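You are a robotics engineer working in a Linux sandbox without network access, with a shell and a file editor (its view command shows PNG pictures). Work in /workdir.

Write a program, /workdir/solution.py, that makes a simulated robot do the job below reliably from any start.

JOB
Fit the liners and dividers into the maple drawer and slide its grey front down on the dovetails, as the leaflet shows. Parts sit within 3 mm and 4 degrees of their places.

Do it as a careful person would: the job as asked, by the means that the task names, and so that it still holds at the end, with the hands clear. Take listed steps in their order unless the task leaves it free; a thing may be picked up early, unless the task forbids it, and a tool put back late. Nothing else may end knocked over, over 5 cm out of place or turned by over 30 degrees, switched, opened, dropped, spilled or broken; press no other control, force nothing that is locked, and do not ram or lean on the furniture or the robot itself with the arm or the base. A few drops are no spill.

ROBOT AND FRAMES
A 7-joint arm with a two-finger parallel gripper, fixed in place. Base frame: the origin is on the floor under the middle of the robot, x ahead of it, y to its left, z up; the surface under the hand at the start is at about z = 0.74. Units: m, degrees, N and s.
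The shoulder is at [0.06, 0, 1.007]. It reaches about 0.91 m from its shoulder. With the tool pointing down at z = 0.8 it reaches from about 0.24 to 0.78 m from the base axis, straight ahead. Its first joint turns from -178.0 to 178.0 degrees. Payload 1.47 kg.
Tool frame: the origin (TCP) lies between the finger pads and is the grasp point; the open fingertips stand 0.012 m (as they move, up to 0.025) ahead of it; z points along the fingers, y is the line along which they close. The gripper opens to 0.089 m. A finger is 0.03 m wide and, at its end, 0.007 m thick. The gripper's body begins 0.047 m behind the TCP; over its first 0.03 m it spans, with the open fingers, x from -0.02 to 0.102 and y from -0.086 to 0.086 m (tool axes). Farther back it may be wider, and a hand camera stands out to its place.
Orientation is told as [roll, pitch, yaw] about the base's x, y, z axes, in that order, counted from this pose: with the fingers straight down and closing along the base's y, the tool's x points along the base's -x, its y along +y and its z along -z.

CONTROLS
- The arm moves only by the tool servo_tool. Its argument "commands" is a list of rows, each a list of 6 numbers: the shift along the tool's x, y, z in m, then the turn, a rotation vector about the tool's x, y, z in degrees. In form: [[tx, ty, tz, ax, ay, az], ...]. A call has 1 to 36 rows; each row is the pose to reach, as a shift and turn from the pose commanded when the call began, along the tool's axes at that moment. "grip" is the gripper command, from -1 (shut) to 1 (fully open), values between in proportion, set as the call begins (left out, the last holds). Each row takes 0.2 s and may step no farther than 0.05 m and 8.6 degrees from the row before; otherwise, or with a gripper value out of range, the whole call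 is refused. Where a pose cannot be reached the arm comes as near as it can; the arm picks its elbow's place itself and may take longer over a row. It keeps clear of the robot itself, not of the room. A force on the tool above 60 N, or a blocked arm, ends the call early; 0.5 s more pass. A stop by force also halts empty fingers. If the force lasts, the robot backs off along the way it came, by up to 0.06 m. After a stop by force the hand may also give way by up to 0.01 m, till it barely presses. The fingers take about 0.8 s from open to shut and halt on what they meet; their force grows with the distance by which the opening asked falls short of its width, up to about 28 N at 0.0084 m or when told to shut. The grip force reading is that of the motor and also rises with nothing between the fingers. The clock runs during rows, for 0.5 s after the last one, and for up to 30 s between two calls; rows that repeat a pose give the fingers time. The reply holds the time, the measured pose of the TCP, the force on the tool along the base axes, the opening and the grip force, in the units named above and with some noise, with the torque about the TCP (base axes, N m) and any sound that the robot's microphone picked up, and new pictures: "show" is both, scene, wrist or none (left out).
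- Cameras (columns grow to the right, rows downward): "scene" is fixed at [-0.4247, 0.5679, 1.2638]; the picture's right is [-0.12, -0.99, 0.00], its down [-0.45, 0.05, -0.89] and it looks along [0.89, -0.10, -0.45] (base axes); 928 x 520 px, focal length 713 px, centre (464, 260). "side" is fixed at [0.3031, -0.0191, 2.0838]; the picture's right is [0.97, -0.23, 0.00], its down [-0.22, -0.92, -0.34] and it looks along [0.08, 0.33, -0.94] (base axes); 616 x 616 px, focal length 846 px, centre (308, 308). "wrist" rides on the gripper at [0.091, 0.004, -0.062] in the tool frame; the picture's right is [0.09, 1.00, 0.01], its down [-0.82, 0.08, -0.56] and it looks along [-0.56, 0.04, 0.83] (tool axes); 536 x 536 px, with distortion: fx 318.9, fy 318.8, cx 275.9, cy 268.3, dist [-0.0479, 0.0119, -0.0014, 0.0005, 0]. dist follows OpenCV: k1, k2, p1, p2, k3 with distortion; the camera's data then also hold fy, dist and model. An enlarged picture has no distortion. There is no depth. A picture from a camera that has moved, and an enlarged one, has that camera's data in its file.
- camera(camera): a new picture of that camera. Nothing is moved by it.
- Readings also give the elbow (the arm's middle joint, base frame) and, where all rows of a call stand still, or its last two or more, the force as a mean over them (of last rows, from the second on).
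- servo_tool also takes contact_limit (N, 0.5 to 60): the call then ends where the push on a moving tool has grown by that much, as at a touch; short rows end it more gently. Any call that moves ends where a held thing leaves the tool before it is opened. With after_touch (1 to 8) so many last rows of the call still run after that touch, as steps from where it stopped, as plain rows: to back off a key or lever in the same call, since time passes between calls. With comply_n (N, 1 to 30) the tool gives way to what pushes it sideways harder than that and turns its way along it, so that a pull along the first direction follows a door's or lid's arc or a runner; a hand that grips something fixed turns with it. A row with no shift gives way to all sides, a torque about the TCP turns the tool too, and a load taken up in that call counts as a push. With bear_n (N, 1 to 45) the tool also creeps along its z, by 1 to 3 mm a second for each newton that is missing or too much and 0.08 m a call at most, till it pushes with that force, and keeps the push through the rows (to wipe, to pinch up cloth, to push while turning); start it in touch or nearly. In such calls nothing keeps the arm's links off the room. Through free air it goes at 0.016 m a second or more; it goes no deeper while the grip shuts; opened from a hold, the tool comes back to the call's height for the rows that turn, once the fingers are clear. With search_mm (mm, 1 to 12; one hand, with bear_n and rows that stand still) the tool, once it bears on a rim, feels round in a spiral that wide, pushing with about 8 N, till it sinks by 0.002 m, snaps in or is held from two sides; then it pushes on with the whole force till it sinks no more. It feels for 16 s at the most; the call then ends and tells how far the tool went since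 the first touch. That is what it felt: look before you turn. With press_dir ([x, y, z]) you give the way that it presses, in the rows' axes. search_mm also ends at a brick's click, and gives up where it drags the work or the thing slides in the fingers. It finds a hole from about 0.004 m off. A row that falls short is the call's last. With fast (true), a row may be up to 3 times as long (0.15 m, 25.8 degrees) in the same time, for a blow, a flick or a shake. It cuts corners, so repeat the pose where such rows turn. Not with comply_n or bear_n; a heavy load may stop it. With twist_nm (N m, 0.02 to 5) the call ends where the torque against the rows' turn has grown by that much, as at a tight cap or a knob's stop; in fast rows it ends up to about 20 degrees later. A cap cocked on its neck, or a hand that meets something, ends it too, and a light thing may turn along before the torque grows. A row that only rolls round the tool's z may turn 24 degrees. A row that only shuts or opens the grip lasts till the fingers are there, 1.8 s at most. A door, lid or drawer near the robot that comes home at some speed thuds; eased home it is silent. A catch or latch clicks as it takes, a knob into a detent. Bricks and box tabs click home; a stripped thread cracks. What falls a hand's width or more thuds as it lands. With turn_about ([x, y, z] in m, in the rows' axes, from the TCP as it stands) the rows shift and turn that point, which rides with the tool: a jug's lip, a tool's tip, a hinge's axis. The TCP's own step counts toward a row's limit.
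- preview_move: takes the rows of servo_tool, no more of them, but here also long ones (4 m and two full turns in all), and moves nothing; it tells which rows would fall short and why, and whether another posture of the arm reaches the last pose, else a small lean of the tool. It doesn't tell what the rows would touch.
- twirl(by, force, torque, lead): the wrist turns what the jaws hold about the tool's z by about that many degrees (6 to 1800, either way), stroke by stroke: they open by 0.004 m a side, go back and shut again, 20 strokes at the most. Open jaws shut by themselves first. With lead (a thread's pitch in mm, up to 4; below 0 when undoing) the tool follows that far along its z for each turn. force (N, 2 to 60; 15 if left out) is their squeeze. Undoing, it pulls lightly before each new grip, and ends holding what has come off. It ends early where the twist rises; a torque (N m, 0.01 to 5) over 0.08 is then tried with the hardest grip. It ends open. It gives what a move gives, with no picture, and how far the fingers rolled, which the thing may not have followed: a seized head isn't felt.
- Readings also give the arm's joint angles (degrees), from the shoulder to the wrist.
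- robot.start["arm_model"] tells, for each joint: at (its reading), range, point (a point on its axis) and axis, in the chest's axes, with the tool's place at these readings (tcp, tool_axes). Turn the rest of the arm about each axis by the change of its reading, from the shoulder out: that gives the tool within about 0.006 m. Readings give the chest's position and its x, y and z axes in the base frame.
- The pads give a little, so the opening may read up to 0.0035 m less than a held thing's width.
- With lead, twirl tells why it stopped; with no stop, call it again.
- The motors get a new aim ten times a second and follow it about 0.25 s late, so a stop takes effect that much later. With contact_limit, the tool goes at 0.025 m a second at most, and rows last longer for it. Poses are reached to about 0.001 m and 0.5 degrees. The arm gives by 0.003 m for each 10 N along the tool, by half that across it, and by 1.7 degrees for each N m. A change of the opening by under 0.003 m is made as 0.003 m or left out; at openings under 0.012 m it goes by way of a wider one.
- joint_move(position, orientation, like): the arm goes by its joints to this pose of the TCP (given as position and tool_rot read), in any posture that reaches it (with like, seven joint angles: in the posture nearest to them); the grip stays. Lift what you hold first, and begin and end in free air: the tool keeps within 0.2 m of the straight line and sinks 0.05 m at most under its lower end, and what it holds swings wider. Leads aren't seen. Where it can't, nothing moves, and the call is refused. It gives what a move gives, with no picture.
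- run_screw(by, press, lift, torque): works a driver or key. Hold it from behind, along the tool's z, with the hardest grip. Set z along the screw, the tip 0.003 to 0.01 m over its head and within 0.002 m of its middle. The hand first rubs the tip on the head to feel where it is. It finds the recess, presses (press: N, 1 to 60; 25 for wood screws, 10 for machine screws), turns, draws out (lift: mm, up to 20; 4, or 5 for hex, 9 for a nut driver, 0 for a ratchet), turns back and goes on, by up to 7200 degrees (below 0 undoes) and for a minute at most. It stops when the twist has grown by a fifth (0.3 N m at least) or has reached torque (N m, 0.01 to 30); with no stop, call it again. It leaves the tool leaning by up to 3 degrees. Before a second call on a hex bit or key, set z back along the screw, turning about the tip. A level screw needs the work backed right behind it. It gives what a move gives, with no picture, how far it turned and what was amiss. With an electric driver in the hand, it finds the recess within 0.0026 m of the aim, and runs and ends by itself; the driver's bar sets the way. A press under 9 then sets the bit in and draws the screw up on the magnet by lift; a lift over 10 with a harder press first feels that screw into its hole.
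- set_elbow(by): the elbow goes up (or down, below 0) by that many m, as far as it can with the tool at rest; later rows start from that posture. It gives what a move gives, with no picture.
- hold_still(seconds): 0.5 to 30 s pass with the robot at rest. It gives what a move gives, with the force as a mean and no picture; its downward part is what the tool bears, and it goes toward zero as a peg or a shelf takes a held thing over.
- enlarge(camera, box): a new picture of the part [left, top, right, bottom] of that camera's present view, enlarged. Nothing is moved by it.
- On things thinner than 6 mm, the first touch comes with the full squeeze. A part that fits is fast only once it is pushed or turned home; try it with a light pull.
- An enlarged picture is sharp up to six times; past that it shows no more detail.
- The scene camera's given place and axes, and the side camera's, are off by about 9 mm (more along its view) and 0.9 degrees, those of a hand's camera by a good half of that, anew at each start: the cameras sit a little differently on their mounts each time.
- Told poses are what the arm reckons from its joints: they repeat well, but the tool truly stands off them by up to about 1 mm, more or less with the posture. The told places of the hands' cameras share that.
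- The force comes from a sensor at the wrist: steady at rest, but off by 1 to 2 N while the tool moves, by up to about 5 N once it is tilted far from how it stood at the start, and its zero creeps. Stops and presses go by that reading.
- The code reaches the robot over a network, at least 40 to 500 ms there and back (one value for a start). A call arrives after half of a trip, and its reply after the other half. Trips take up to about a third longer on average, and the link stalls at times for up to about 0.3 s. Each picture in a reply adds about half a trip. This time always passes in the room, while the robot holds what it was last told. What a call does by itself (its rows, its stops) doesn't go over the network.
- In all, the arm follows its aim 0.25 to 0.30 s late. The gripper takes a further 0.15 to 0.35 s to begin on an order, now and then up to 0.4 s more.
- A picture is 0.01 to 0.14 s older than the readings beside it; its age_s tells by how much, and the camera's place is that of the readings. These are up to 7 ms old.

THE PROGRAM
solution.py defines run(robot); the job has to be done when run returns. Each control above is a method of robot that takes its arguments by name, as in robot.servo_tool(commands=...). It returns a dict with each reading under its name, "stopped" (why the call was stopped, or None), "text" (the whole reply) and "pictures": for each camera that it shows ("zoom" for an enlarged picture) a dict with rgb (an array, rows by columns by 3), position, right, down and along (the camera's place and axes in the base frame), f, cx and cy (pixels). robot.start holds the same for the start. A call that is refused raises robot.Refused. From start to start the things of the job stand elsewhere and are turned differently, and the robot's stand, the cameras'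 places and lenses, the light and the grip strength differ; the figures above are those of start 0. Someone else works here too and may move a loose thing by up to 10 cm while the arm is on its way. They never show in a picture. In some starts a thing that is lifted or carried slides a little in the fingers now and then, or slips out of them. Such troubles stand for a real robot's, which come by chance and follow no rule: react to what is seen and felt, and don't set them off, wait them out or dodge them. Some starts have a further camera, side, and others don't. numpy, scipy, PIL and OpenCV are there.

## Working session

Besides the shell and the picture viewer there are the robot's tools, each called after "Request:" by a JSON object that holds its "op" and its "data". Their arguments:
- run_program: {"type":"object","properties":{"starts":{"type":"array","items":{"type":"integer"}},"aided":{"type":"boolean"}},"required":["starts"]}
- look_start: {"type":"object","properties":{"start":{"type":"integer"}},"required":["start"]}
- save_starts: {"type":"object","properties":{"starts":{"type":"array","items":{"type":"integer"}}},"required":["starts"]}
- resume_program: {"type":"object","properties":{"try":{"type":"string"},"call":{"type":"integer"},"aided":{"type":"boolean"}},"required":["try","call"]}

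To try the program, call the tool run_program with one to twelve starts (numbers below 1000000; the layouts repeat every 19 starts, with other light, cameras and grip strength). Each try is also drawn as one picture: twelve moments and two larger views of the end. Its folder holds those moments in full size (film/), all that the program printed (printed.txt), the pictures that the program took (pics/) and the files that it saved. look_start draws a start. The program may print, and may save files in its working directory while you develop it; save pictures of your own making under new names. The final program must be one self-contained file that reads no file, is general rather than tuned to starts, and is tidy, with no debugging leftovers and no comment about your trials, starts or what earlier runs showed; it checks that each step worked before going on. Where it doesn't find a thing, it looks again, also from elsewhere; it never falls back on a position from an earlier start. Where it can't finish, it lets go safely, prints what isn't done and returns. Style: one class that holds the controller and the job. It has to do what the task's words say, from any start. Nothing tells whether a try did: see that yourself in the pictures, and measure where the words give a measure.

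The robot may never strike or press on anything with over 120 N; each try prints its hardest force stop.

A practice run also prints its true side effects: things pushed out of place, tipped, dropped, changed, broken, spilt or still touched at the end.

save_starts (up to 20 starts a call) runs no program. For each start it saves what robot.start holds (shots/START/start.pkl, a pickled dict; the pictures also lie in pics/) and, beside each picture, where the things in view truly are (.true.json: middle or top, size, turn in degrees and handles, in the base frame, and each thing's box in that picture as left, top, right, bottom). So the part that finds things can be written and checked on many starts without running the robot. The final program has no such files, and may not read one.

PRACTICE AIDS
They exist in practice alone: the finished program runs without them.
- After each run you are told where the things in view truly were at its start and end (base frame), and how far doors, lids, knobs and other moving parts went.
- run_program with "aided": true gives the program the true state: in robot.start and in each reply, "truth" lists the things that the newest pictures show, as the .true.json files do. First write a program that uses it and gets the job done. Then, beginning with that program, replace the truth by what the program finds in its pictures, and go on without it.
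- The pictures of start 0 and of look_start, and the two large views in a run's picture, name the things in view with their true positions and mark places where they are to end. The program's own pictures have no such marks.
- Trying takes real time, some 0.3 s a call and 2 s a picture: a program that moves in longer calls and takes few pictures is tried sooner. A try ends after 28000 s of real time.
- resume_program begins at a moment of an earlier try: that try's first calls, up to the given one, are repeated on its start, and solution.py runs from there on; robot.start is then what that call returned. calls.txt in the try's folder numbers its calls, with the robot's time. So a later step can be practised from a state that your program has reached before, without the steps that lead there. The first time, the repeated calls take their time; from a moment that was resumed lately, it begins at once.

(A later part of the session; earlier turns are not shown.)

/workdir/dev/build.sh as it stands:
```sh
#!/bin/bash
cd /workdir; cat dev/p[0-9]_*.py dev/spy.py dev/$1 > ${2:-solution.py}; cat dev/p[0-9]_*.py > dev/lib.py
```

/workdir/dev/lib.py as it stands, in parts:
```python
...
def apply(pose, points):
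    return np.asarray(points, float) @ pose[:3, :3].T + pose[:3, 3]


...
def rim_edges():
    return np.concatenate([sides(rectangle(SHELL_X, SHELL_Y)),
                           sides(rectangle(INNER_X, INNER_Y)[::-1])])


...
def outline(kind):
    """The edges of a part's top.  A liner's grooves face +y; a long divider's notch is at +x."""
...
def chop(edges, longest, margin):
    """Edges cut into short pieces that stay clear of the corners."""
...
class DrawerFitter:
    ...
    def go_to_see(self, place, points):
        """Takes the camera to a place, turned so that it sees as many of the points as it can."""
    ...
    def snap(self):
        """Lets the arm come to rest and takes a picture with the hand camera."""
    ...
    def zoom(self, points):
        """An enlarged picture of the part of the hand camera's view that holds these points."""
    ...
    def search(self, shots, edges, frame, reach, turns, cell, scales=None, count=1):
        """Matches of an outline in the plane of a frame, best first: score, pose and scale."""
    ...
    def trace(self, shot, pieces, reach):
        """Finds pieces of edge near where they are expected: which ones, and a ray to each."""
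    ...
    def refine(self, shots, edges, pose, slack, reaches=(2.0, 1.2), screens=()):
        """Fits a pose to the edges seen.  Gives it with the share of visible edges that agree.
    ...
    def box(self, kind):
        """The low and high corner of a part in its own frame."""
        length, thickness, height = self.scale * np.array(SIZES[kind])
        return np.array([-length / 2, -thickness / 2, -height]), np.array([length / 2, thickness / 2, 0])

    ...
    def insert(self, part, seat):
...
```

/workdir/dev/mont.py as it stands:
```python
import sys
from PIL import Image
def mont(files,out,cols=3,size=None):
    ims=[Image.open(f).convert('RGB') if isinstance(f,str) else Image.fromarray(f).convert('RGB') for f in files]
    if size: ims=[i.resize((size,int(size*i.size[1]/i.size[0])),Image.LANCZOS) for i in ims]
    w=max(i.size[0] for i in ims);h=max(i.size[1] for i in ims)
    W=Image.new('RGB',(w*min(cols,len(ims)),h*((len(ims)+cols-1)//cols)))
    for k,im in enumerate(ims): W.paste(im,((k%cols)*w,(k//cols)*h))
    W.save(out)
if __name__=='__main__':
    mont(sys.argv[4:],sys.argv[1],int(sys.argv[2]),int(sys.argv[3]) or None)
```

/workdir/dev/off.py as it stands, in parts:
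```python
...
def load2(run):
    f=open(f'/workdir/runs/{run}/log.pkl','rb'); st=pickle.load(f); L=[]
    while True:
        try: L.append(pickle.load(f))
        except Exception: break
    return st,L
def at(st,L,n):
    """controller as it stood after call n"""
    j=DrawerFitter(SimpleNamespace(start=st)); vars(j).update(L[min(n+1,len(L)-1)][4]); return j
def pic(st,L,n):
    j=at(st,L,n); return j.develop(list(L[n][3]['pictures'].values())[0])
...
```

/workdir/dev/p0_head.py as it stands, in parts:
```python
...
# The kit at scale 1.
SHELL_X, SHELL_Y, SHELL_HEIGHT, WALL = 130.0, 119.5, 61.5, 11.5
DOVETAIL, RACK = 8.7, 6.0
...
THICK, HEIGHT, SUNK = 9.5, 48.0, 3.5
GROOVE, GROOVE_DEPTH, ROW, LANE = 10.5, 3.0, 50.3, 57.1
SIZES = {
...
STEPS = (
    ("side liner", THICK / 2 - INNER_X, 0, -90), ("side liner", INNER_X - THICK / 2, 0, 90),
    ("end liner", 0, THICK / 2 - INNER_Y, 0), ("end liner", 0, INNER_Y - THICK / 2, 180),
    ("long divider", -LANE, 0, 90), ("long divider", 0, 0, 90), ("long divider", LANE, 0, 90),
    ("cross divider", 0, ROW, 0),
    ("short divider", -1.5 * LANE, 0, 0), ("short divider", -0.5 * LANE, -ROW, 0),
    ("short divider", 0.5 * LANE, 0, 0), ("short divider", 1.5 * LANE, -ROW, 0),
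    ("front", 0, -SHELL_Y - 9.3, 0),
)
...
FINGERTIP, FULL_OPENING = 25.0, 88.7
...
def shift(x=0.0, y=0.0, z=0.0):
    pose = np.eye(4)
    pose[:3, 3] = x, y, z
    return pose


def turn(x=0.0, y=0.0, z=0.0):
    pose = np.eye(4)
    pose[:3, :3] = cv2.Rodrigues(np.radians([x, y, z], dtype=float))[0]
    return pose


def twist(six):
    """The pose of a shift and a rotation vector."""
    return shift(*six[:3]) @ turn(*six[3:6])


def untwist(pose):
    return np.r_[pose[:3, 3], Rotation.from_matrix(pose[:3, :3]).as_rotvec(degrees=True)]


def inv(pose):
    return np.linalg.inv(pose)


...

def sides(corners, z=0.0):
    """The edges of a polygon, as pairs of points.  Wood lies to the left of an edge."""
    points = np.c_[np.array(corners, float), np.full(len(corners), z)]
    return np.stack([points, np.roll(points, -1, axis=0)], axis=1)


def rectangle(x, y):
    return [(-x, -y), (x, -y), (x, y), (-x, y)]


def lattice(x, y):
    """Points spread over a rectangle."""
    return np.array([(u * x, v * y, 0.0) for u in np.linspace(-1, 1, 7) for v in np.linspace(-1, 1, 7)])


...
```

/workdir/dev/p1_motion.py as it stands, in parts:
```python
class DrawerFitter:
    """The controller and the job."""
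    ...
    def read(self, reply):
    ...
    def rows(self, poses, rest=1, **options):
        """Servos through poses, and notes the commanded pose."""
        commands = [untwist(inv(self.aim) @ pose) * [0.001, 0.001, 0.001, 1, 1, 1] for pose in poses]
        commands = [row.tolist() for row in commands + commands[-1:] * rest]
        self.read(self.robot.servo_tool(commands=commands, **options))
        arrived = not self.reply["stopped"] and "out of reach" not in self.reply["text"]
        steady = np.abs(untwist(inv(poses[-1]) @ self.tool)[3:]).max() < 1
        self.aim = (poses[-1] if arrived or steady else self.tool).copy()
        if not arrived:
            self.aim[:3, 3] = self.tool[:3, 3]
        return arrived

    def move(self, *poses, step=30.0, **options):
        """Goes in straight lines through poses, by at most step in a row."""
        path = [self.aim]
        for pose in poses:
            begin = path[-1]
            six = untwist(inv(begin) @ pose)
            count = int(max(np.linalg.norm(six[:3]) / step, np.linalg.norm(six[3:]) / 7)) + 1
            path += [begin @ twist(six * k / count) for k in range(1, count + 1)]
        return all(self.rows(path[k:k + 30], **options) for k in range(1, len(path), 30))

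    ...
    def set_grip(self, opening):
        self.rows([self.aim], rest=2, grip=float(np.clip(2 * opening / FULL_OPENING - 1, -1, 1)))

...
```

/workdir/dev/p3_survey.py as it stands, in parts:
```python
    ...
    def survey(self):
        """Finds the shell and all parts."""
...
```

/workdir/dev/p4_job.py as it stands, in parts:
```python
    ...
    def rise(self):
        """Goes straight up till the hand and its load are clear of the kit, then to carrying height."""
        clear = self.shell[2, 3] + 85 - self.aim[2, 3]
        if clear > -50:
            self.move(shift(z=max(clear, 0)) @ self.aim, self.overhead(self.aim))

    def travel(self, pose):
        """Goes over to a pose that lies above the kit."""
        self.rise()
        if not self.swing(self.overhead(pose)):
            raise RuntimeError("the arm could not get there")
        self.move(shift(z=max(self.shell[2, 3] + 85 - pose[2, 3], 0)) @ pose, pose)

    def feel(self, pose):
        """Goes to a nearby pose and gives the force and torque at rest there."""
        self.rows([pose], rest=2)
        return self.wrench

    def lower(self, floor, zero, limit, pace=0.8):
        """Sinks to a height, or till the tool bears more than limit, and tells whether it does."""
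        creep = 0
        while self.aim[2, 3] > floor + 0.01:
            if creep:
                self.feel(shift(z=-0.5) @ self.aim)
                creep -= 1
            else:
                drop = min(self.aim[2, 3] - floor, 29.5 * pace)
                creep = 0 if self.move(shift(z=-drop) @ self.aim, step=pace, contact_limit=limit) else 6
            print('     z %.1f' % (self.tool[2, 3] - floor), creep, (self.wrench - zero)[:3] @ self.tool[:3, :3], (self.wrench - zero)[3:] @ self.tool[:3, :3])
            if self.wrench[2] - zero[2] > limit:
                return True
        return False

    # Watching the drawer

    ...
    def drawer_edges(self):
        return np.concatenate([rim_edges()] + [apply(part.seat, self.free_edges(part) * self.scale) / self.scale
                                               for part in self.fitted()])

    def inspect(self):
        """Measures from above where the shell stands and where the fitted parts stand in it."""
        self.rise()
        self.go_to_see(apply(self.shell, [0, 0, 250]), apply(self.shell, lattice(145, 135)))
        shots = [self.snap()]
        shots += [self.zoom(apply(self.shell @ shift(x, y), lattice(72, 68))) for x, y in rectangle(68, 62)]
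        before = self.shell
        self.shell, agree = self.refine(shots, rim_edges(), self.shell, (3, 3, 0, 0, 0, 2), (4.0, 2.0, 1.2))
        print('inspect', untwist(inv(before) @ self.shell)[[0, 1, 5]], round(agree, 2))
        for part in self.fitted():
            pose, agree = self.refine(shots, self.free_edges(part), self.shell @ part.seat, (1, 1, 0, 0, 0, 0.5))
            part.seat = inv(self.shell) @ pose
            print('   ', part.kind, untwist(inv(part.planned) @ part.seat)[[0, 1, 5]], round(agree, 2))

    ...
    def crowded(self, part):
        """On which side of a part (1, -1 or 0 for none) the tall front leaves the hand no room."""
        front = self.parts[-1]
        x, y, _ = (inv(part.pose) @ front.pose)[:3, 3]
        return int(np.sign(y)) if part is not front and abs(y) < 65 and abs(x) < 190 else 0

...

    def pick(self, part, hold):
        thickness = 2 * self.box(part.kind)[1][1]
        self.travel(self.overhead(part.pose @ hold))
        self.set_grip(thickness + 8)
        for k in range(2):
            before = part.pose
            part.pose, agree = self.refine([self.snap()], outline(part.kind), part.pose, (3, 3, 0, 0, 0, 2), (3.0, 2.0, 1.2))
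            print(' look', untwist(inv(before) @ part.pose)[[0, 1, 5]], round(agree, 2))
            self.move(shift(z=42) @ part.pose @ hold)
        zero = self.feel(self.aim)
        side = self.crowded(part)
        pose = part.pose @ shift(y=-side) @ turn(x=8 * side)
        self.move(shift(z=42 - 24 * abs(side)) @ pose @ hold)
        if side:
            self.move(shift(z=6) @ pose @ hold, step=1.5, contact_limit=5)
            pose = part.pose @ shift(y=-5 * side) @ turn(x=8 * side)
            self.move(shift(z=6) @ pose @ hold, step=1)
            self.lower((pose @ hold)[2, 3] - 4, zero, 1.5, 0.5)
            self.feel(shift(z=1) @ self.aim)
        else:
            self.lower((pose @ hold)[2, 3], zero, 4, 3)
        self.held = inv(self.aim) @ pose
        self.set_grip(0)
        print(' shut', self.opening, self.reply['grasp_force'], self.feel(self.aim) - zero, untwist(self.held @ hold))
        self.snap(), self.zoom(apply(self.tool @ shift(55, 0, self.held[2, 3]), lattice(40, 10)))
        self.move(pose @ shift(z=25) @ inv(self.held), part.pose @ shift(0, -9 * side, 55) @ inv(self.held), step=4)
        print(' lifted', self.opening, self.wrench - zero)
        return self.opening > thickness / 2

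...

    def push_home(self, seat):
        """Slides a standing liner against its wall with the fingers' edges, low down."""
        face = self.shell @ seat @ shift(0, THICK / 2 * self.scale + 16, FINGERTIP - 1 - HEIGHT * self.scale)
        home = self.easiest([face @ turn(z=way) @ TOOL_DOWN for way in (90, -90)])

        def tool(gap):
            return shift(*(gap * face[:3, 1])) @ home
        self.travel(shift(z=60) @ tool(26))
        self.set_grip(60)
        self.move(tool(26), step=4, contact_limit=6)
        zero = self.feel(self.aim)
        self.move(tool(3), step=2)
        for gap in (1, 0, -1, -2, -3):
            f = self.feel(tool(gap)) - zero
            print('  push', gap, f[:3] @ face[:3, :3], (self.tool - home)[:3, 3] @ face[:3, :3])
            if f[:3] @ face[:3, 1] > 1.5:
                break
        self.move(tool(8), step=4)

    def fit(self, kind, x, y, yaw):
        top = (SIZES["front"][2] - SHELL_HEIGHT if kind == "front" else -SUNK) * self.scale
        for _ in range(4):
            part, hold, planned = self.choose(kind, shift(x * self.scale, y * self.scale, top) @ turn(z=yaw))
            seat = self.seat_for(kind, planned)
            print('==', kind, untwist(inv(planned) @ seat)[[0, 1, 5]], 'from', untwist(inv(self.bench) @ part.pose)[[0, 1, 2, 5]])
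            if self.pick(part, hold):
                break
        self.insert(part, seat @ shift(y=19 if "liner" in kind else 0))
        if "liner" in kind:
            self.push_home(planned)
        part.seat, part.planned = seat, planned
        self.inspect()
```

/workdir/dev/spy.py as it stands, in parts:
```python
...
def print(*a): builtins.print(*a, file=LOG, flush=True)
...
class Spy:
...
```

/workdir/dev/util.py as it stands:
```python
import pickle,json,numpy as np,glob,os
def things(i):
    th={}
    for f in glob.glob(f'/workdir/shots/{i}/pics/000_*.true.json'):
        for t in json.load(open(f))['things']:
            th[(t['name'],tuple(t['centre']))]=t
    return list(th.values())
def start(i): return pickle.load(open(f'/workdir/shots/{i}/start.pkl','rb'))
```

```bash
cd /workdir; cat > dev/t3.py <<'E'
import sys; sys.path.insert(0,'dev')
from off import *
import lib; lib.print=lambda *a,**k:None
R={}
def acc(j,key,edges,pose,S,margin=1.5):
    for k,e in enumerate(edges):
        pc=apply(pose,chop(e[None],14,margin)*j.scale); a=pc[0,1]-pc[0,0]; n=np.cross(a,[0,0,1]); n/=np.linalg.norm(n)
        for s in S:
            f,rays,_=j.trace(s,pc,1.5); C=s.told@j.correction; d=rays@C[:3,:3].T
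            P=C[:3,3]+d*((pc[0,0,2]-C[2,3])/d[:,2])[:,None]; off=(P-pc[0,0])@n; facing=(C[:3,3]-pc[0,0])@n/(C[2,3]-pc[0,0,2])
            if facing<0 or facing>0.08: R.setdefault((key,k),[[],[]])[int(facing>0)]+=list(off[f])
for r in ('011_start11','011_start1','011_start2','009_start13','009_start16'):
    st,L=load2(r); N=[n for n,l in enumerate(L) if l[0].startswith('survey') and l[3] and l[3].get('pictures')]; j=at(st,L,N[-1]+1)
    S=[pic(st,L,n) for n in N]; Z=[s for s,n in zip(S,N) if 'zoom' in L[n][0]]
    for p in j.parts: acc(j,p.kind,outline(p.kind),p.pose,Z)
    acc(j,'rim',rim_edges(),j.shell,S[1:9],14)
    for n,l in enumerate(L[:-6]):
        if l[0].endswith('inspect/snap/rows') and n<250: jj=at(st,L,n+5); acc(jj,'rimzoom',rim_edges(),jj.shell,[pic(st,L,n+k) for k in (1,2,3,4)],14)
    print(r,round(j.scale,4)); del L
last=None
for (key,k),v in R.items():
    e=(rim_edges() if 'rim' in key else outline(key))[k]; a=e[1]-e[0]; n=np.cross(a,[0,0,1]); n/=np.linalg.norm(n); ax=int(abs(n[1])>.5)
    if key!=last: print('\n'+key,end=': '); last=key
    if ax==0 or np.linalg.norm(a)>45: print('%s%s'%('xy'[ax],'/'.join('%.2f'%(e[0,ax]+n[ax]*np.median(w)) if len(w)>3 else '-' for w in v)),end=' ')
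E
python dev/t3.py
```

```text
011_start11 0.9614
011_start1 0.9614
011_start2 0.9767
009_start13 1.0057
009_start16 1.0311

end liner: y-4.79/-4.75 x108.12/- y4.74/4.73 x-/62.04 x51.55/- y4.80/4.75 x5.25/5.15 x-5.19/-5.27 y4.82/4.76 x-51.60/- x-/-62.01 y4.68/4.75 x-108.03/- 
side liner: y-4.79/-4.72 x107.27/- y4.72/4.69 x-/55.36 x44.84/- x5.27/5.27 x-5.28/-5.23 x-44.83/- x-/-55.29 y4.74/4.71 x-107.26/- 
cross divider: y-4.67/-4.67 x110.74/- y4.73/4.66 x-110.78/- 
long divider: x-/-55.51 x-44.84/- x-5.42/-5.50 x5.22/5.29 x44.59/- x5.29/5.33 x-5.37/-5.48 x-44.79/- x-/-55.52 x-100.30/- x100.27/- x-/55.39 
short divider: y-4.75/-4.34 x25.94/25.93 y4.85/4.67 x-25.91/-25.92 
front: y-9.02/-8.95 x146.43/- y8.98/9.10 x-/- 
rim: y-119.30/- x129.89/- y119.25/- x-129.95/- y-/108.10 x-/118.71 y-/-108.07 x-/-118.67 
rimzoom: y-119.25/- x129.78/- y119.22/- x-129.87/- y-/108.10 x-/118.67 y-/-108.05 x-/-118.62 
```

```bash
cd /workdir; python - <<'E'
s=open('dev/p0_head.py').read()
for a,b in (('130.0, 119.5, 61.5, 11.5','129.85, 119.25, 61.5, 11.2'),('10.5, 3.0, 50.3, 57.1','10.5, 3.0, 50.1, 56.85'),('215.0,','214.6,'),('216.5,','216.2,'),('201.0,','200.6,'),('222.0,','221.6,'),('-SHELL_Y - 9.3','-SHELL_Y - 9.6')):
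    assert a in s; s=s.replace(a,b)
open('dev/p0_head.py','w').write(s)

s=open('dev/p1_motion.py').read()
a=s.index('        steady ='); b=s.index('        return arrived')
s=s[:a]+'''        if arrived:
            self.aim = poses[-1]
        elif "row's line" in (self.reply["stopped"] or ""):
            line = [a @ twist(untwist(inv(a) @ b) * k / 20)
                    for a, b in zip([self.aim] + poses, poses) for k in range(21)]
            self.aim = min(line, key=lambda pose: np.linalg.norm((pose - self.tool)[:3, 3]))
        else:
            self.aim = self.tool
'''+s[b:]
s=s.replace('''            count = int(max(np.linalg.norm(six[:3]) / step, np.linalg.norm(six[3:]) / 7)) + 1
''','''            count = int(max(np.linalg.norm(six[:3]) / step, np.linalg.norm(six[3:]) / 7) + 0.999)
''')
s=s.replace('''        self.rows([self.aim], rest=2, grip=float(np.clip(2 * opening / FULL_OPENING - 1, -1, 1)))''','''        self.rows([self.aim], grip=grip(opening))''')
open('dev/p1_motion.py','w').write(s)
s=open('dev/p0_head.py').read()
s=s.replace('''def sides(''','''def grip(opening):
    """The gripper command for an opening."""
    return float(2 * opening / FULL_OPENING - 1)


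def sides(''')
open('dev/p0_head.py','w').write(s)

s=open('dev/p4_job.py').read()
a=s.index('    def lower'); b=s.index('    # Watching')
s=s[:a]+'''    def lower(self, floor, zero, limit, pace):
        """Sinks to a height, or till the tool bears more than limit, and tells whether it does."""
        creep = 0
        while self.aim[2, 3] > floor + 0.01 and not self.lost():
            if creep:
                self.feel(shift(z=-0.4) @ self.aim)
                creep -= 1
            else:
                drop = min(self.aim[2, 3] - floor, 30 * pace)
                creep = 0 if self.move(shift(z=-drop) @ self.aim, step=pace, contact_limit=limit) else 4
            print('     z %.1f' % (self.tool[2, 3] - floor), creep, (self.wrench - zero)[:3] @ self.tool[:3, :3], (self.wrench - zero)[3:] @ self.tool[:3, :3])
            if self.wrench[2] - zero[2] > 0.8 * limit:
                return not self.lost()
        return False

    def lost(self):
        return self.held is not None and self.opening < THICK / 2

'''+s[b:]
s=s.replace('''        shots = [self.snap()]
        shots += [self.zoom(apply(self.shell @ shift(x, y), lattice(72, 68))) for x, y in rectangle(68, 62)]
''','''        shots = [self.snap(), self.zoom(apply(self.shell, lattice(135, 125)))]
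''')
a=s.index('    def pick'); b=s.index('    def push_home')
s=s[:a]+'''    def locate(self, part):
        half = self.box(part.kind)[1][0]
        around = apply(part.pose, lattice(half + 30, 25))
        self.rise()
        self.go_to_see(apply(part.pose, [0, 0, 230]), around)
        shots = [self.snap()]
        score, pose, _ = self.search(shots, outline(part.kind), part.pose, (min(half, 40), 5), np.arange(-2, 2.1, 0.5), 0.5)[0]
        pose, agree = self.refine(shots, outline(part.kind), pose, (2, 2, 0, 0, 0, 2))
        print(' locate', untwist(inv(part.pose) @ pose)[[0, 1, 5]], round(score, 2), round(agree, 2))
        if score < 0.4 or agree < 0.7:
            raise RuntimeError("not found")
        part.pose = pose

    def pick(self, part, hold):
        thickness = 2 * self.box(part.kind)[1][1]
        self.travel(shift(z=42) @ part.pose @ hold, grip=grip(thickness + 8))
        before = part.pose
        part.pose, agree = self.refine([self.snap()], outline(part.kind), part.pose, (0, 3, 0, 0, 0, 2), (3.0, 2.0, 1.2))
        print(' look', untwist(inv(before) @ part.pose)[[0, 1, 5]], round(agree, 2))
        zero, side, pose = self.wrench, self.crowded(part), part.pose
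        if side:
            pose = part.pose @ shift(y=-side) @ turn(x=8 * side)
            self.move(shift(z=18) @ pose @ hold)
            self.move(shift(z=7) @ pose @ hold, step=1.5, contact_limit=5)
            pose = part.pose @ shift(y=-5 * side) @ turn(x=8 * side)
            self.move(shift(z=7) @ pose @ hold, step=1)
        if self.lower((pose @ hold)[2, 3], zero, 2, 0.5 if side else 3):
            self.feel(shift(z=1.5) @ self.aim)
        self.held = inv(self.aim) @ pose
        self.set_grip(0)
        shot = self.snap()
        print(' shut', self.opening, self.reply['grasp_force'], self.wrench - zero, untwist(self.held @ hold)[:3])
        self.sight_end(part, shot)
        self.move(pose @ shift(z=25) @ inv(self.held), part.pose @ shift(0, -9 * side, 55) @ inv(self.held), step=4)
        if not self.lost():
            self.rise()
        return not self.lost()

    def sight_end(self, part, shot):
        """Measures how the held part lies lengthwise, by the outline of its near end."""
        (_, _, bottom), (half, _, _) = self.box(part.kind)
        eye = (inv(shot.tool @ self.held) @ shot.told @ self.correction)[:3, 3]
        z = bottom if abs(eye[0]) > half else 0
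        end = np.array([[(np.sign(eye[0]) * half, y + dy, z) for dy in (-1.6, 1.6)] for y in (-2.4, -0.8, 0.8, 2.4)])
        pose, agree = self.refine([shot], end / self.scale, shot.tool @ self.held, (1, 0, 0, 0, 0, 0))
        print(' end', z, untwist(inv(shot.tool @ self.held) @ pose)[0].round(2), round(agree, 2), 'tool', untwist(inv(self.aim @ self.held) @ shot.tool @ self.held)[0].round(2))
        if agree > 0.45:
            self.held = inv(shot.tool) @ pose

    def insert(self, part, seat):
        entry = {"front": SHELL_HEIGHT, "side liner": HEIGHT + SUNK}.get(part.kind, HEIGHT) * self.scale
        half = self.box(part.kind)[1][0]

        def tool(up, offset=(0, 0, 0)):
            return (self.shell @ seat @ shift(offset[0], offset[1], up) @ turn(z=np.degrees(offset[2] / half))
                    @ inv(self.held))
        self.travel(tool(entry + 28))
        before, shot = self.shell, self.snap()
        screens = [(part.kind, shift(z=-slid) @ shot.tool @ self.held) for slid in (0, 20)]
        self.shell, agree = self.refine([shot], self.drawer_edges(), self.shell, (2, 2, 0, 0, 0, 1), (2.5, 1.2), screens)
        print(' align', untwist(inv(before @ seat) @ self.shell @ seat)[[0, 1, 5]], round(agree, 2), self.opening)
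        zero = self.feel(tool(entry + 26))
        rng = np.random.default_rng(0)
        gaps = rng.normal(size=(3000, 3)) * rng.choice([0.5, 1.2], (3000, 1)) * (1.3, 1, 0.6)
        belief = np.ones(len(gaps))

        def passes(offset, at):
            miss = offset - gaps
            along = miss[..., 0] * np.sign(at) if abs(at) > 0.7 and part.kind != "front" else np.abs(miss[..., 0])
            return expit((0.8 - along) / 0.15) * expit((0.7 - np.abs(miss[..., 1] + at * miss[..., 2])) / 0.15)

        for attempt in range(14):
            bears = (self.lower(tool(entry - 7)[2, 3], zero, 0.9, 0.6)
                     or self.lower(tool(-4)[2, 3], zero, 2.5, 0.8 if part.kind == "cross divider" else 1.5))
            frame, load = self.shell @ seat, self.wrench - zero
            x, y, up, _, _, yaw = untwist(inv(frame) @ self.tool @ self.held)
            at = (inv(self.held)[0, 3] - 1000 * (load[3:] @ frame[:3, 1]) / max(load[2], 0.1)) / half
            print('  try %.2f %.2f %.2f up %.1f at %.2f' % (x, y, yaw, up, at), bears, self.opening)
            if not bears:
                raise RuntimeError("lost")
            if up < 22:
                break
            belief *= 1 - 0.95 * passes(np.array([x, y, np.radians(yaw) * half]), np.clip(at, -1, 1))
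            trials = gaps[rng.choice(len(gaps), 150, p=belief / belief.sum()), None]
            offset = trials[np.argmax((passes(trials, -1) * passes(trials, 1)) @ belief), 0]
            self.rows([shift(z=3) @ self.aim, shift(z=3) @ self.aim, tool(up + 2.5, offset)], rest=1)
        else:
            raise RuntimeError("blocked")
        self.set_grip(2 * self.box(part.kind)[1][1] + 6)
        self.held = None
        self.move(shift(z=36) @ self.aim, step=12)

'''+s[b:]
s=s.replace('''    def travel(self, pose):''','''    def travel(self, pose, **options):''').replace('''0)) @ pose, pose)''','''0)) @ pose, pose, **options)''')
s=s.replace('''        self.travel(shift(z=60) @ tool(26))
        self.set_grip(60)
''','''        self.travel(shift(z=60) @ tool(26), grip=grip(60))
''')
a=s.index('        zero = self.feel(self.aim)\n        self.move(tool(3)'); b=s.index('    def fit(')
s=s[:a]+'''        self.move(tool(2), tool(0), tool(-1.5), step=2)
        self.move(tool(8), step=4)

'''+s[b:]
s=s.replace('''            if self.pick(part, hold):
                break
''','''            self.locate(part)
            if self.pick(part, hold):
                break
            print(' SLIPPED at', self.tool[2, 3] - (part.pose @ hold)[2, 3], self.reply['time'])
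            self.held = None
''')
open('dev/p4_job.py','w').write(s)
E
cat > dev/tail_a.py <<'E'
def run(robot):
    spy = Spy(robot); j = spy.j = DrawerFitter(spy); t0 = time.time()
    try:
        j.survey()
        for step in STEPS:
            print('call', spy.n, 't', j.reply['time'], 'real', round(time.time() - t0))
            j.fit(*step)
    except Exception:
        print(traceback.format_exc()[-300:])
        print('call', spy.n, 't', j.reply['time'])
        j.held = None; p = j.tool[:3, 3].copy(); p[2] = j.shell[2, 3]
        if j.opening < 3 or j.opening > 12: j.rise(); j.go_to_see(p + [0, 0, 230], p + lattice(130, 130)); j.snap()
E
dev/build.sh tail_a.py; python - <<'E'
import sys; sys.path.insert(0,'/workdir/dev')
from off import *
st,L=load2('011_start1')
for n,l in enumerate(L):
    if l[0].endswith('pick/zoom'):
        j=at(st,L,n-1); p=min([p for p in j.parts if p.seat is None],key=lambda p:np.linalg.norm((p.pose-j.tool@j.held)[:3,3])); print(p.kind,np.sign(j.held[0,0]),end=''); j.sight_end(p,pic(st,L,n-1))
E
```

```text
side liner -1.0 end -46.14724516879805 -0.08 0.67 tool 0.36
side liner 1.0 end -46.14724516879805 0.07 0.67 tool 0.02
end liner -1.0 end -46.14724516879805 -0.29 0.67 tool 0.4
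end liner 1.0 end -46.14724516879805 0.48 0.67 tool -0.34
long divider 1.0 end -46.14724516879805 0.25 0.67 tool -0.01
long divider 1.0 end -46.14724516879805 0.65 0.67 tool -0.29
long divider 1.0 end -46.14724516879805 -0.17 0.67 tool -0.13
cross divider 1.0 end -46.14724516879805 0.47 0.5 tool 0.21
short divider 1.0 end -46.14724516879805 -0.52 0.67 tool -0.05
short divider 1.0 end -46.14724516879805 -0.5 0.5 tool 0.27
short divider 1.0 end -46.14724516879805 -0.06 0.67 tool -0.53
short divider 1.0 end -46.14724516879805 -0.18 0.67 tool -0.2
front -1.0 end 0 0.0 0.0 tool 0.53
```

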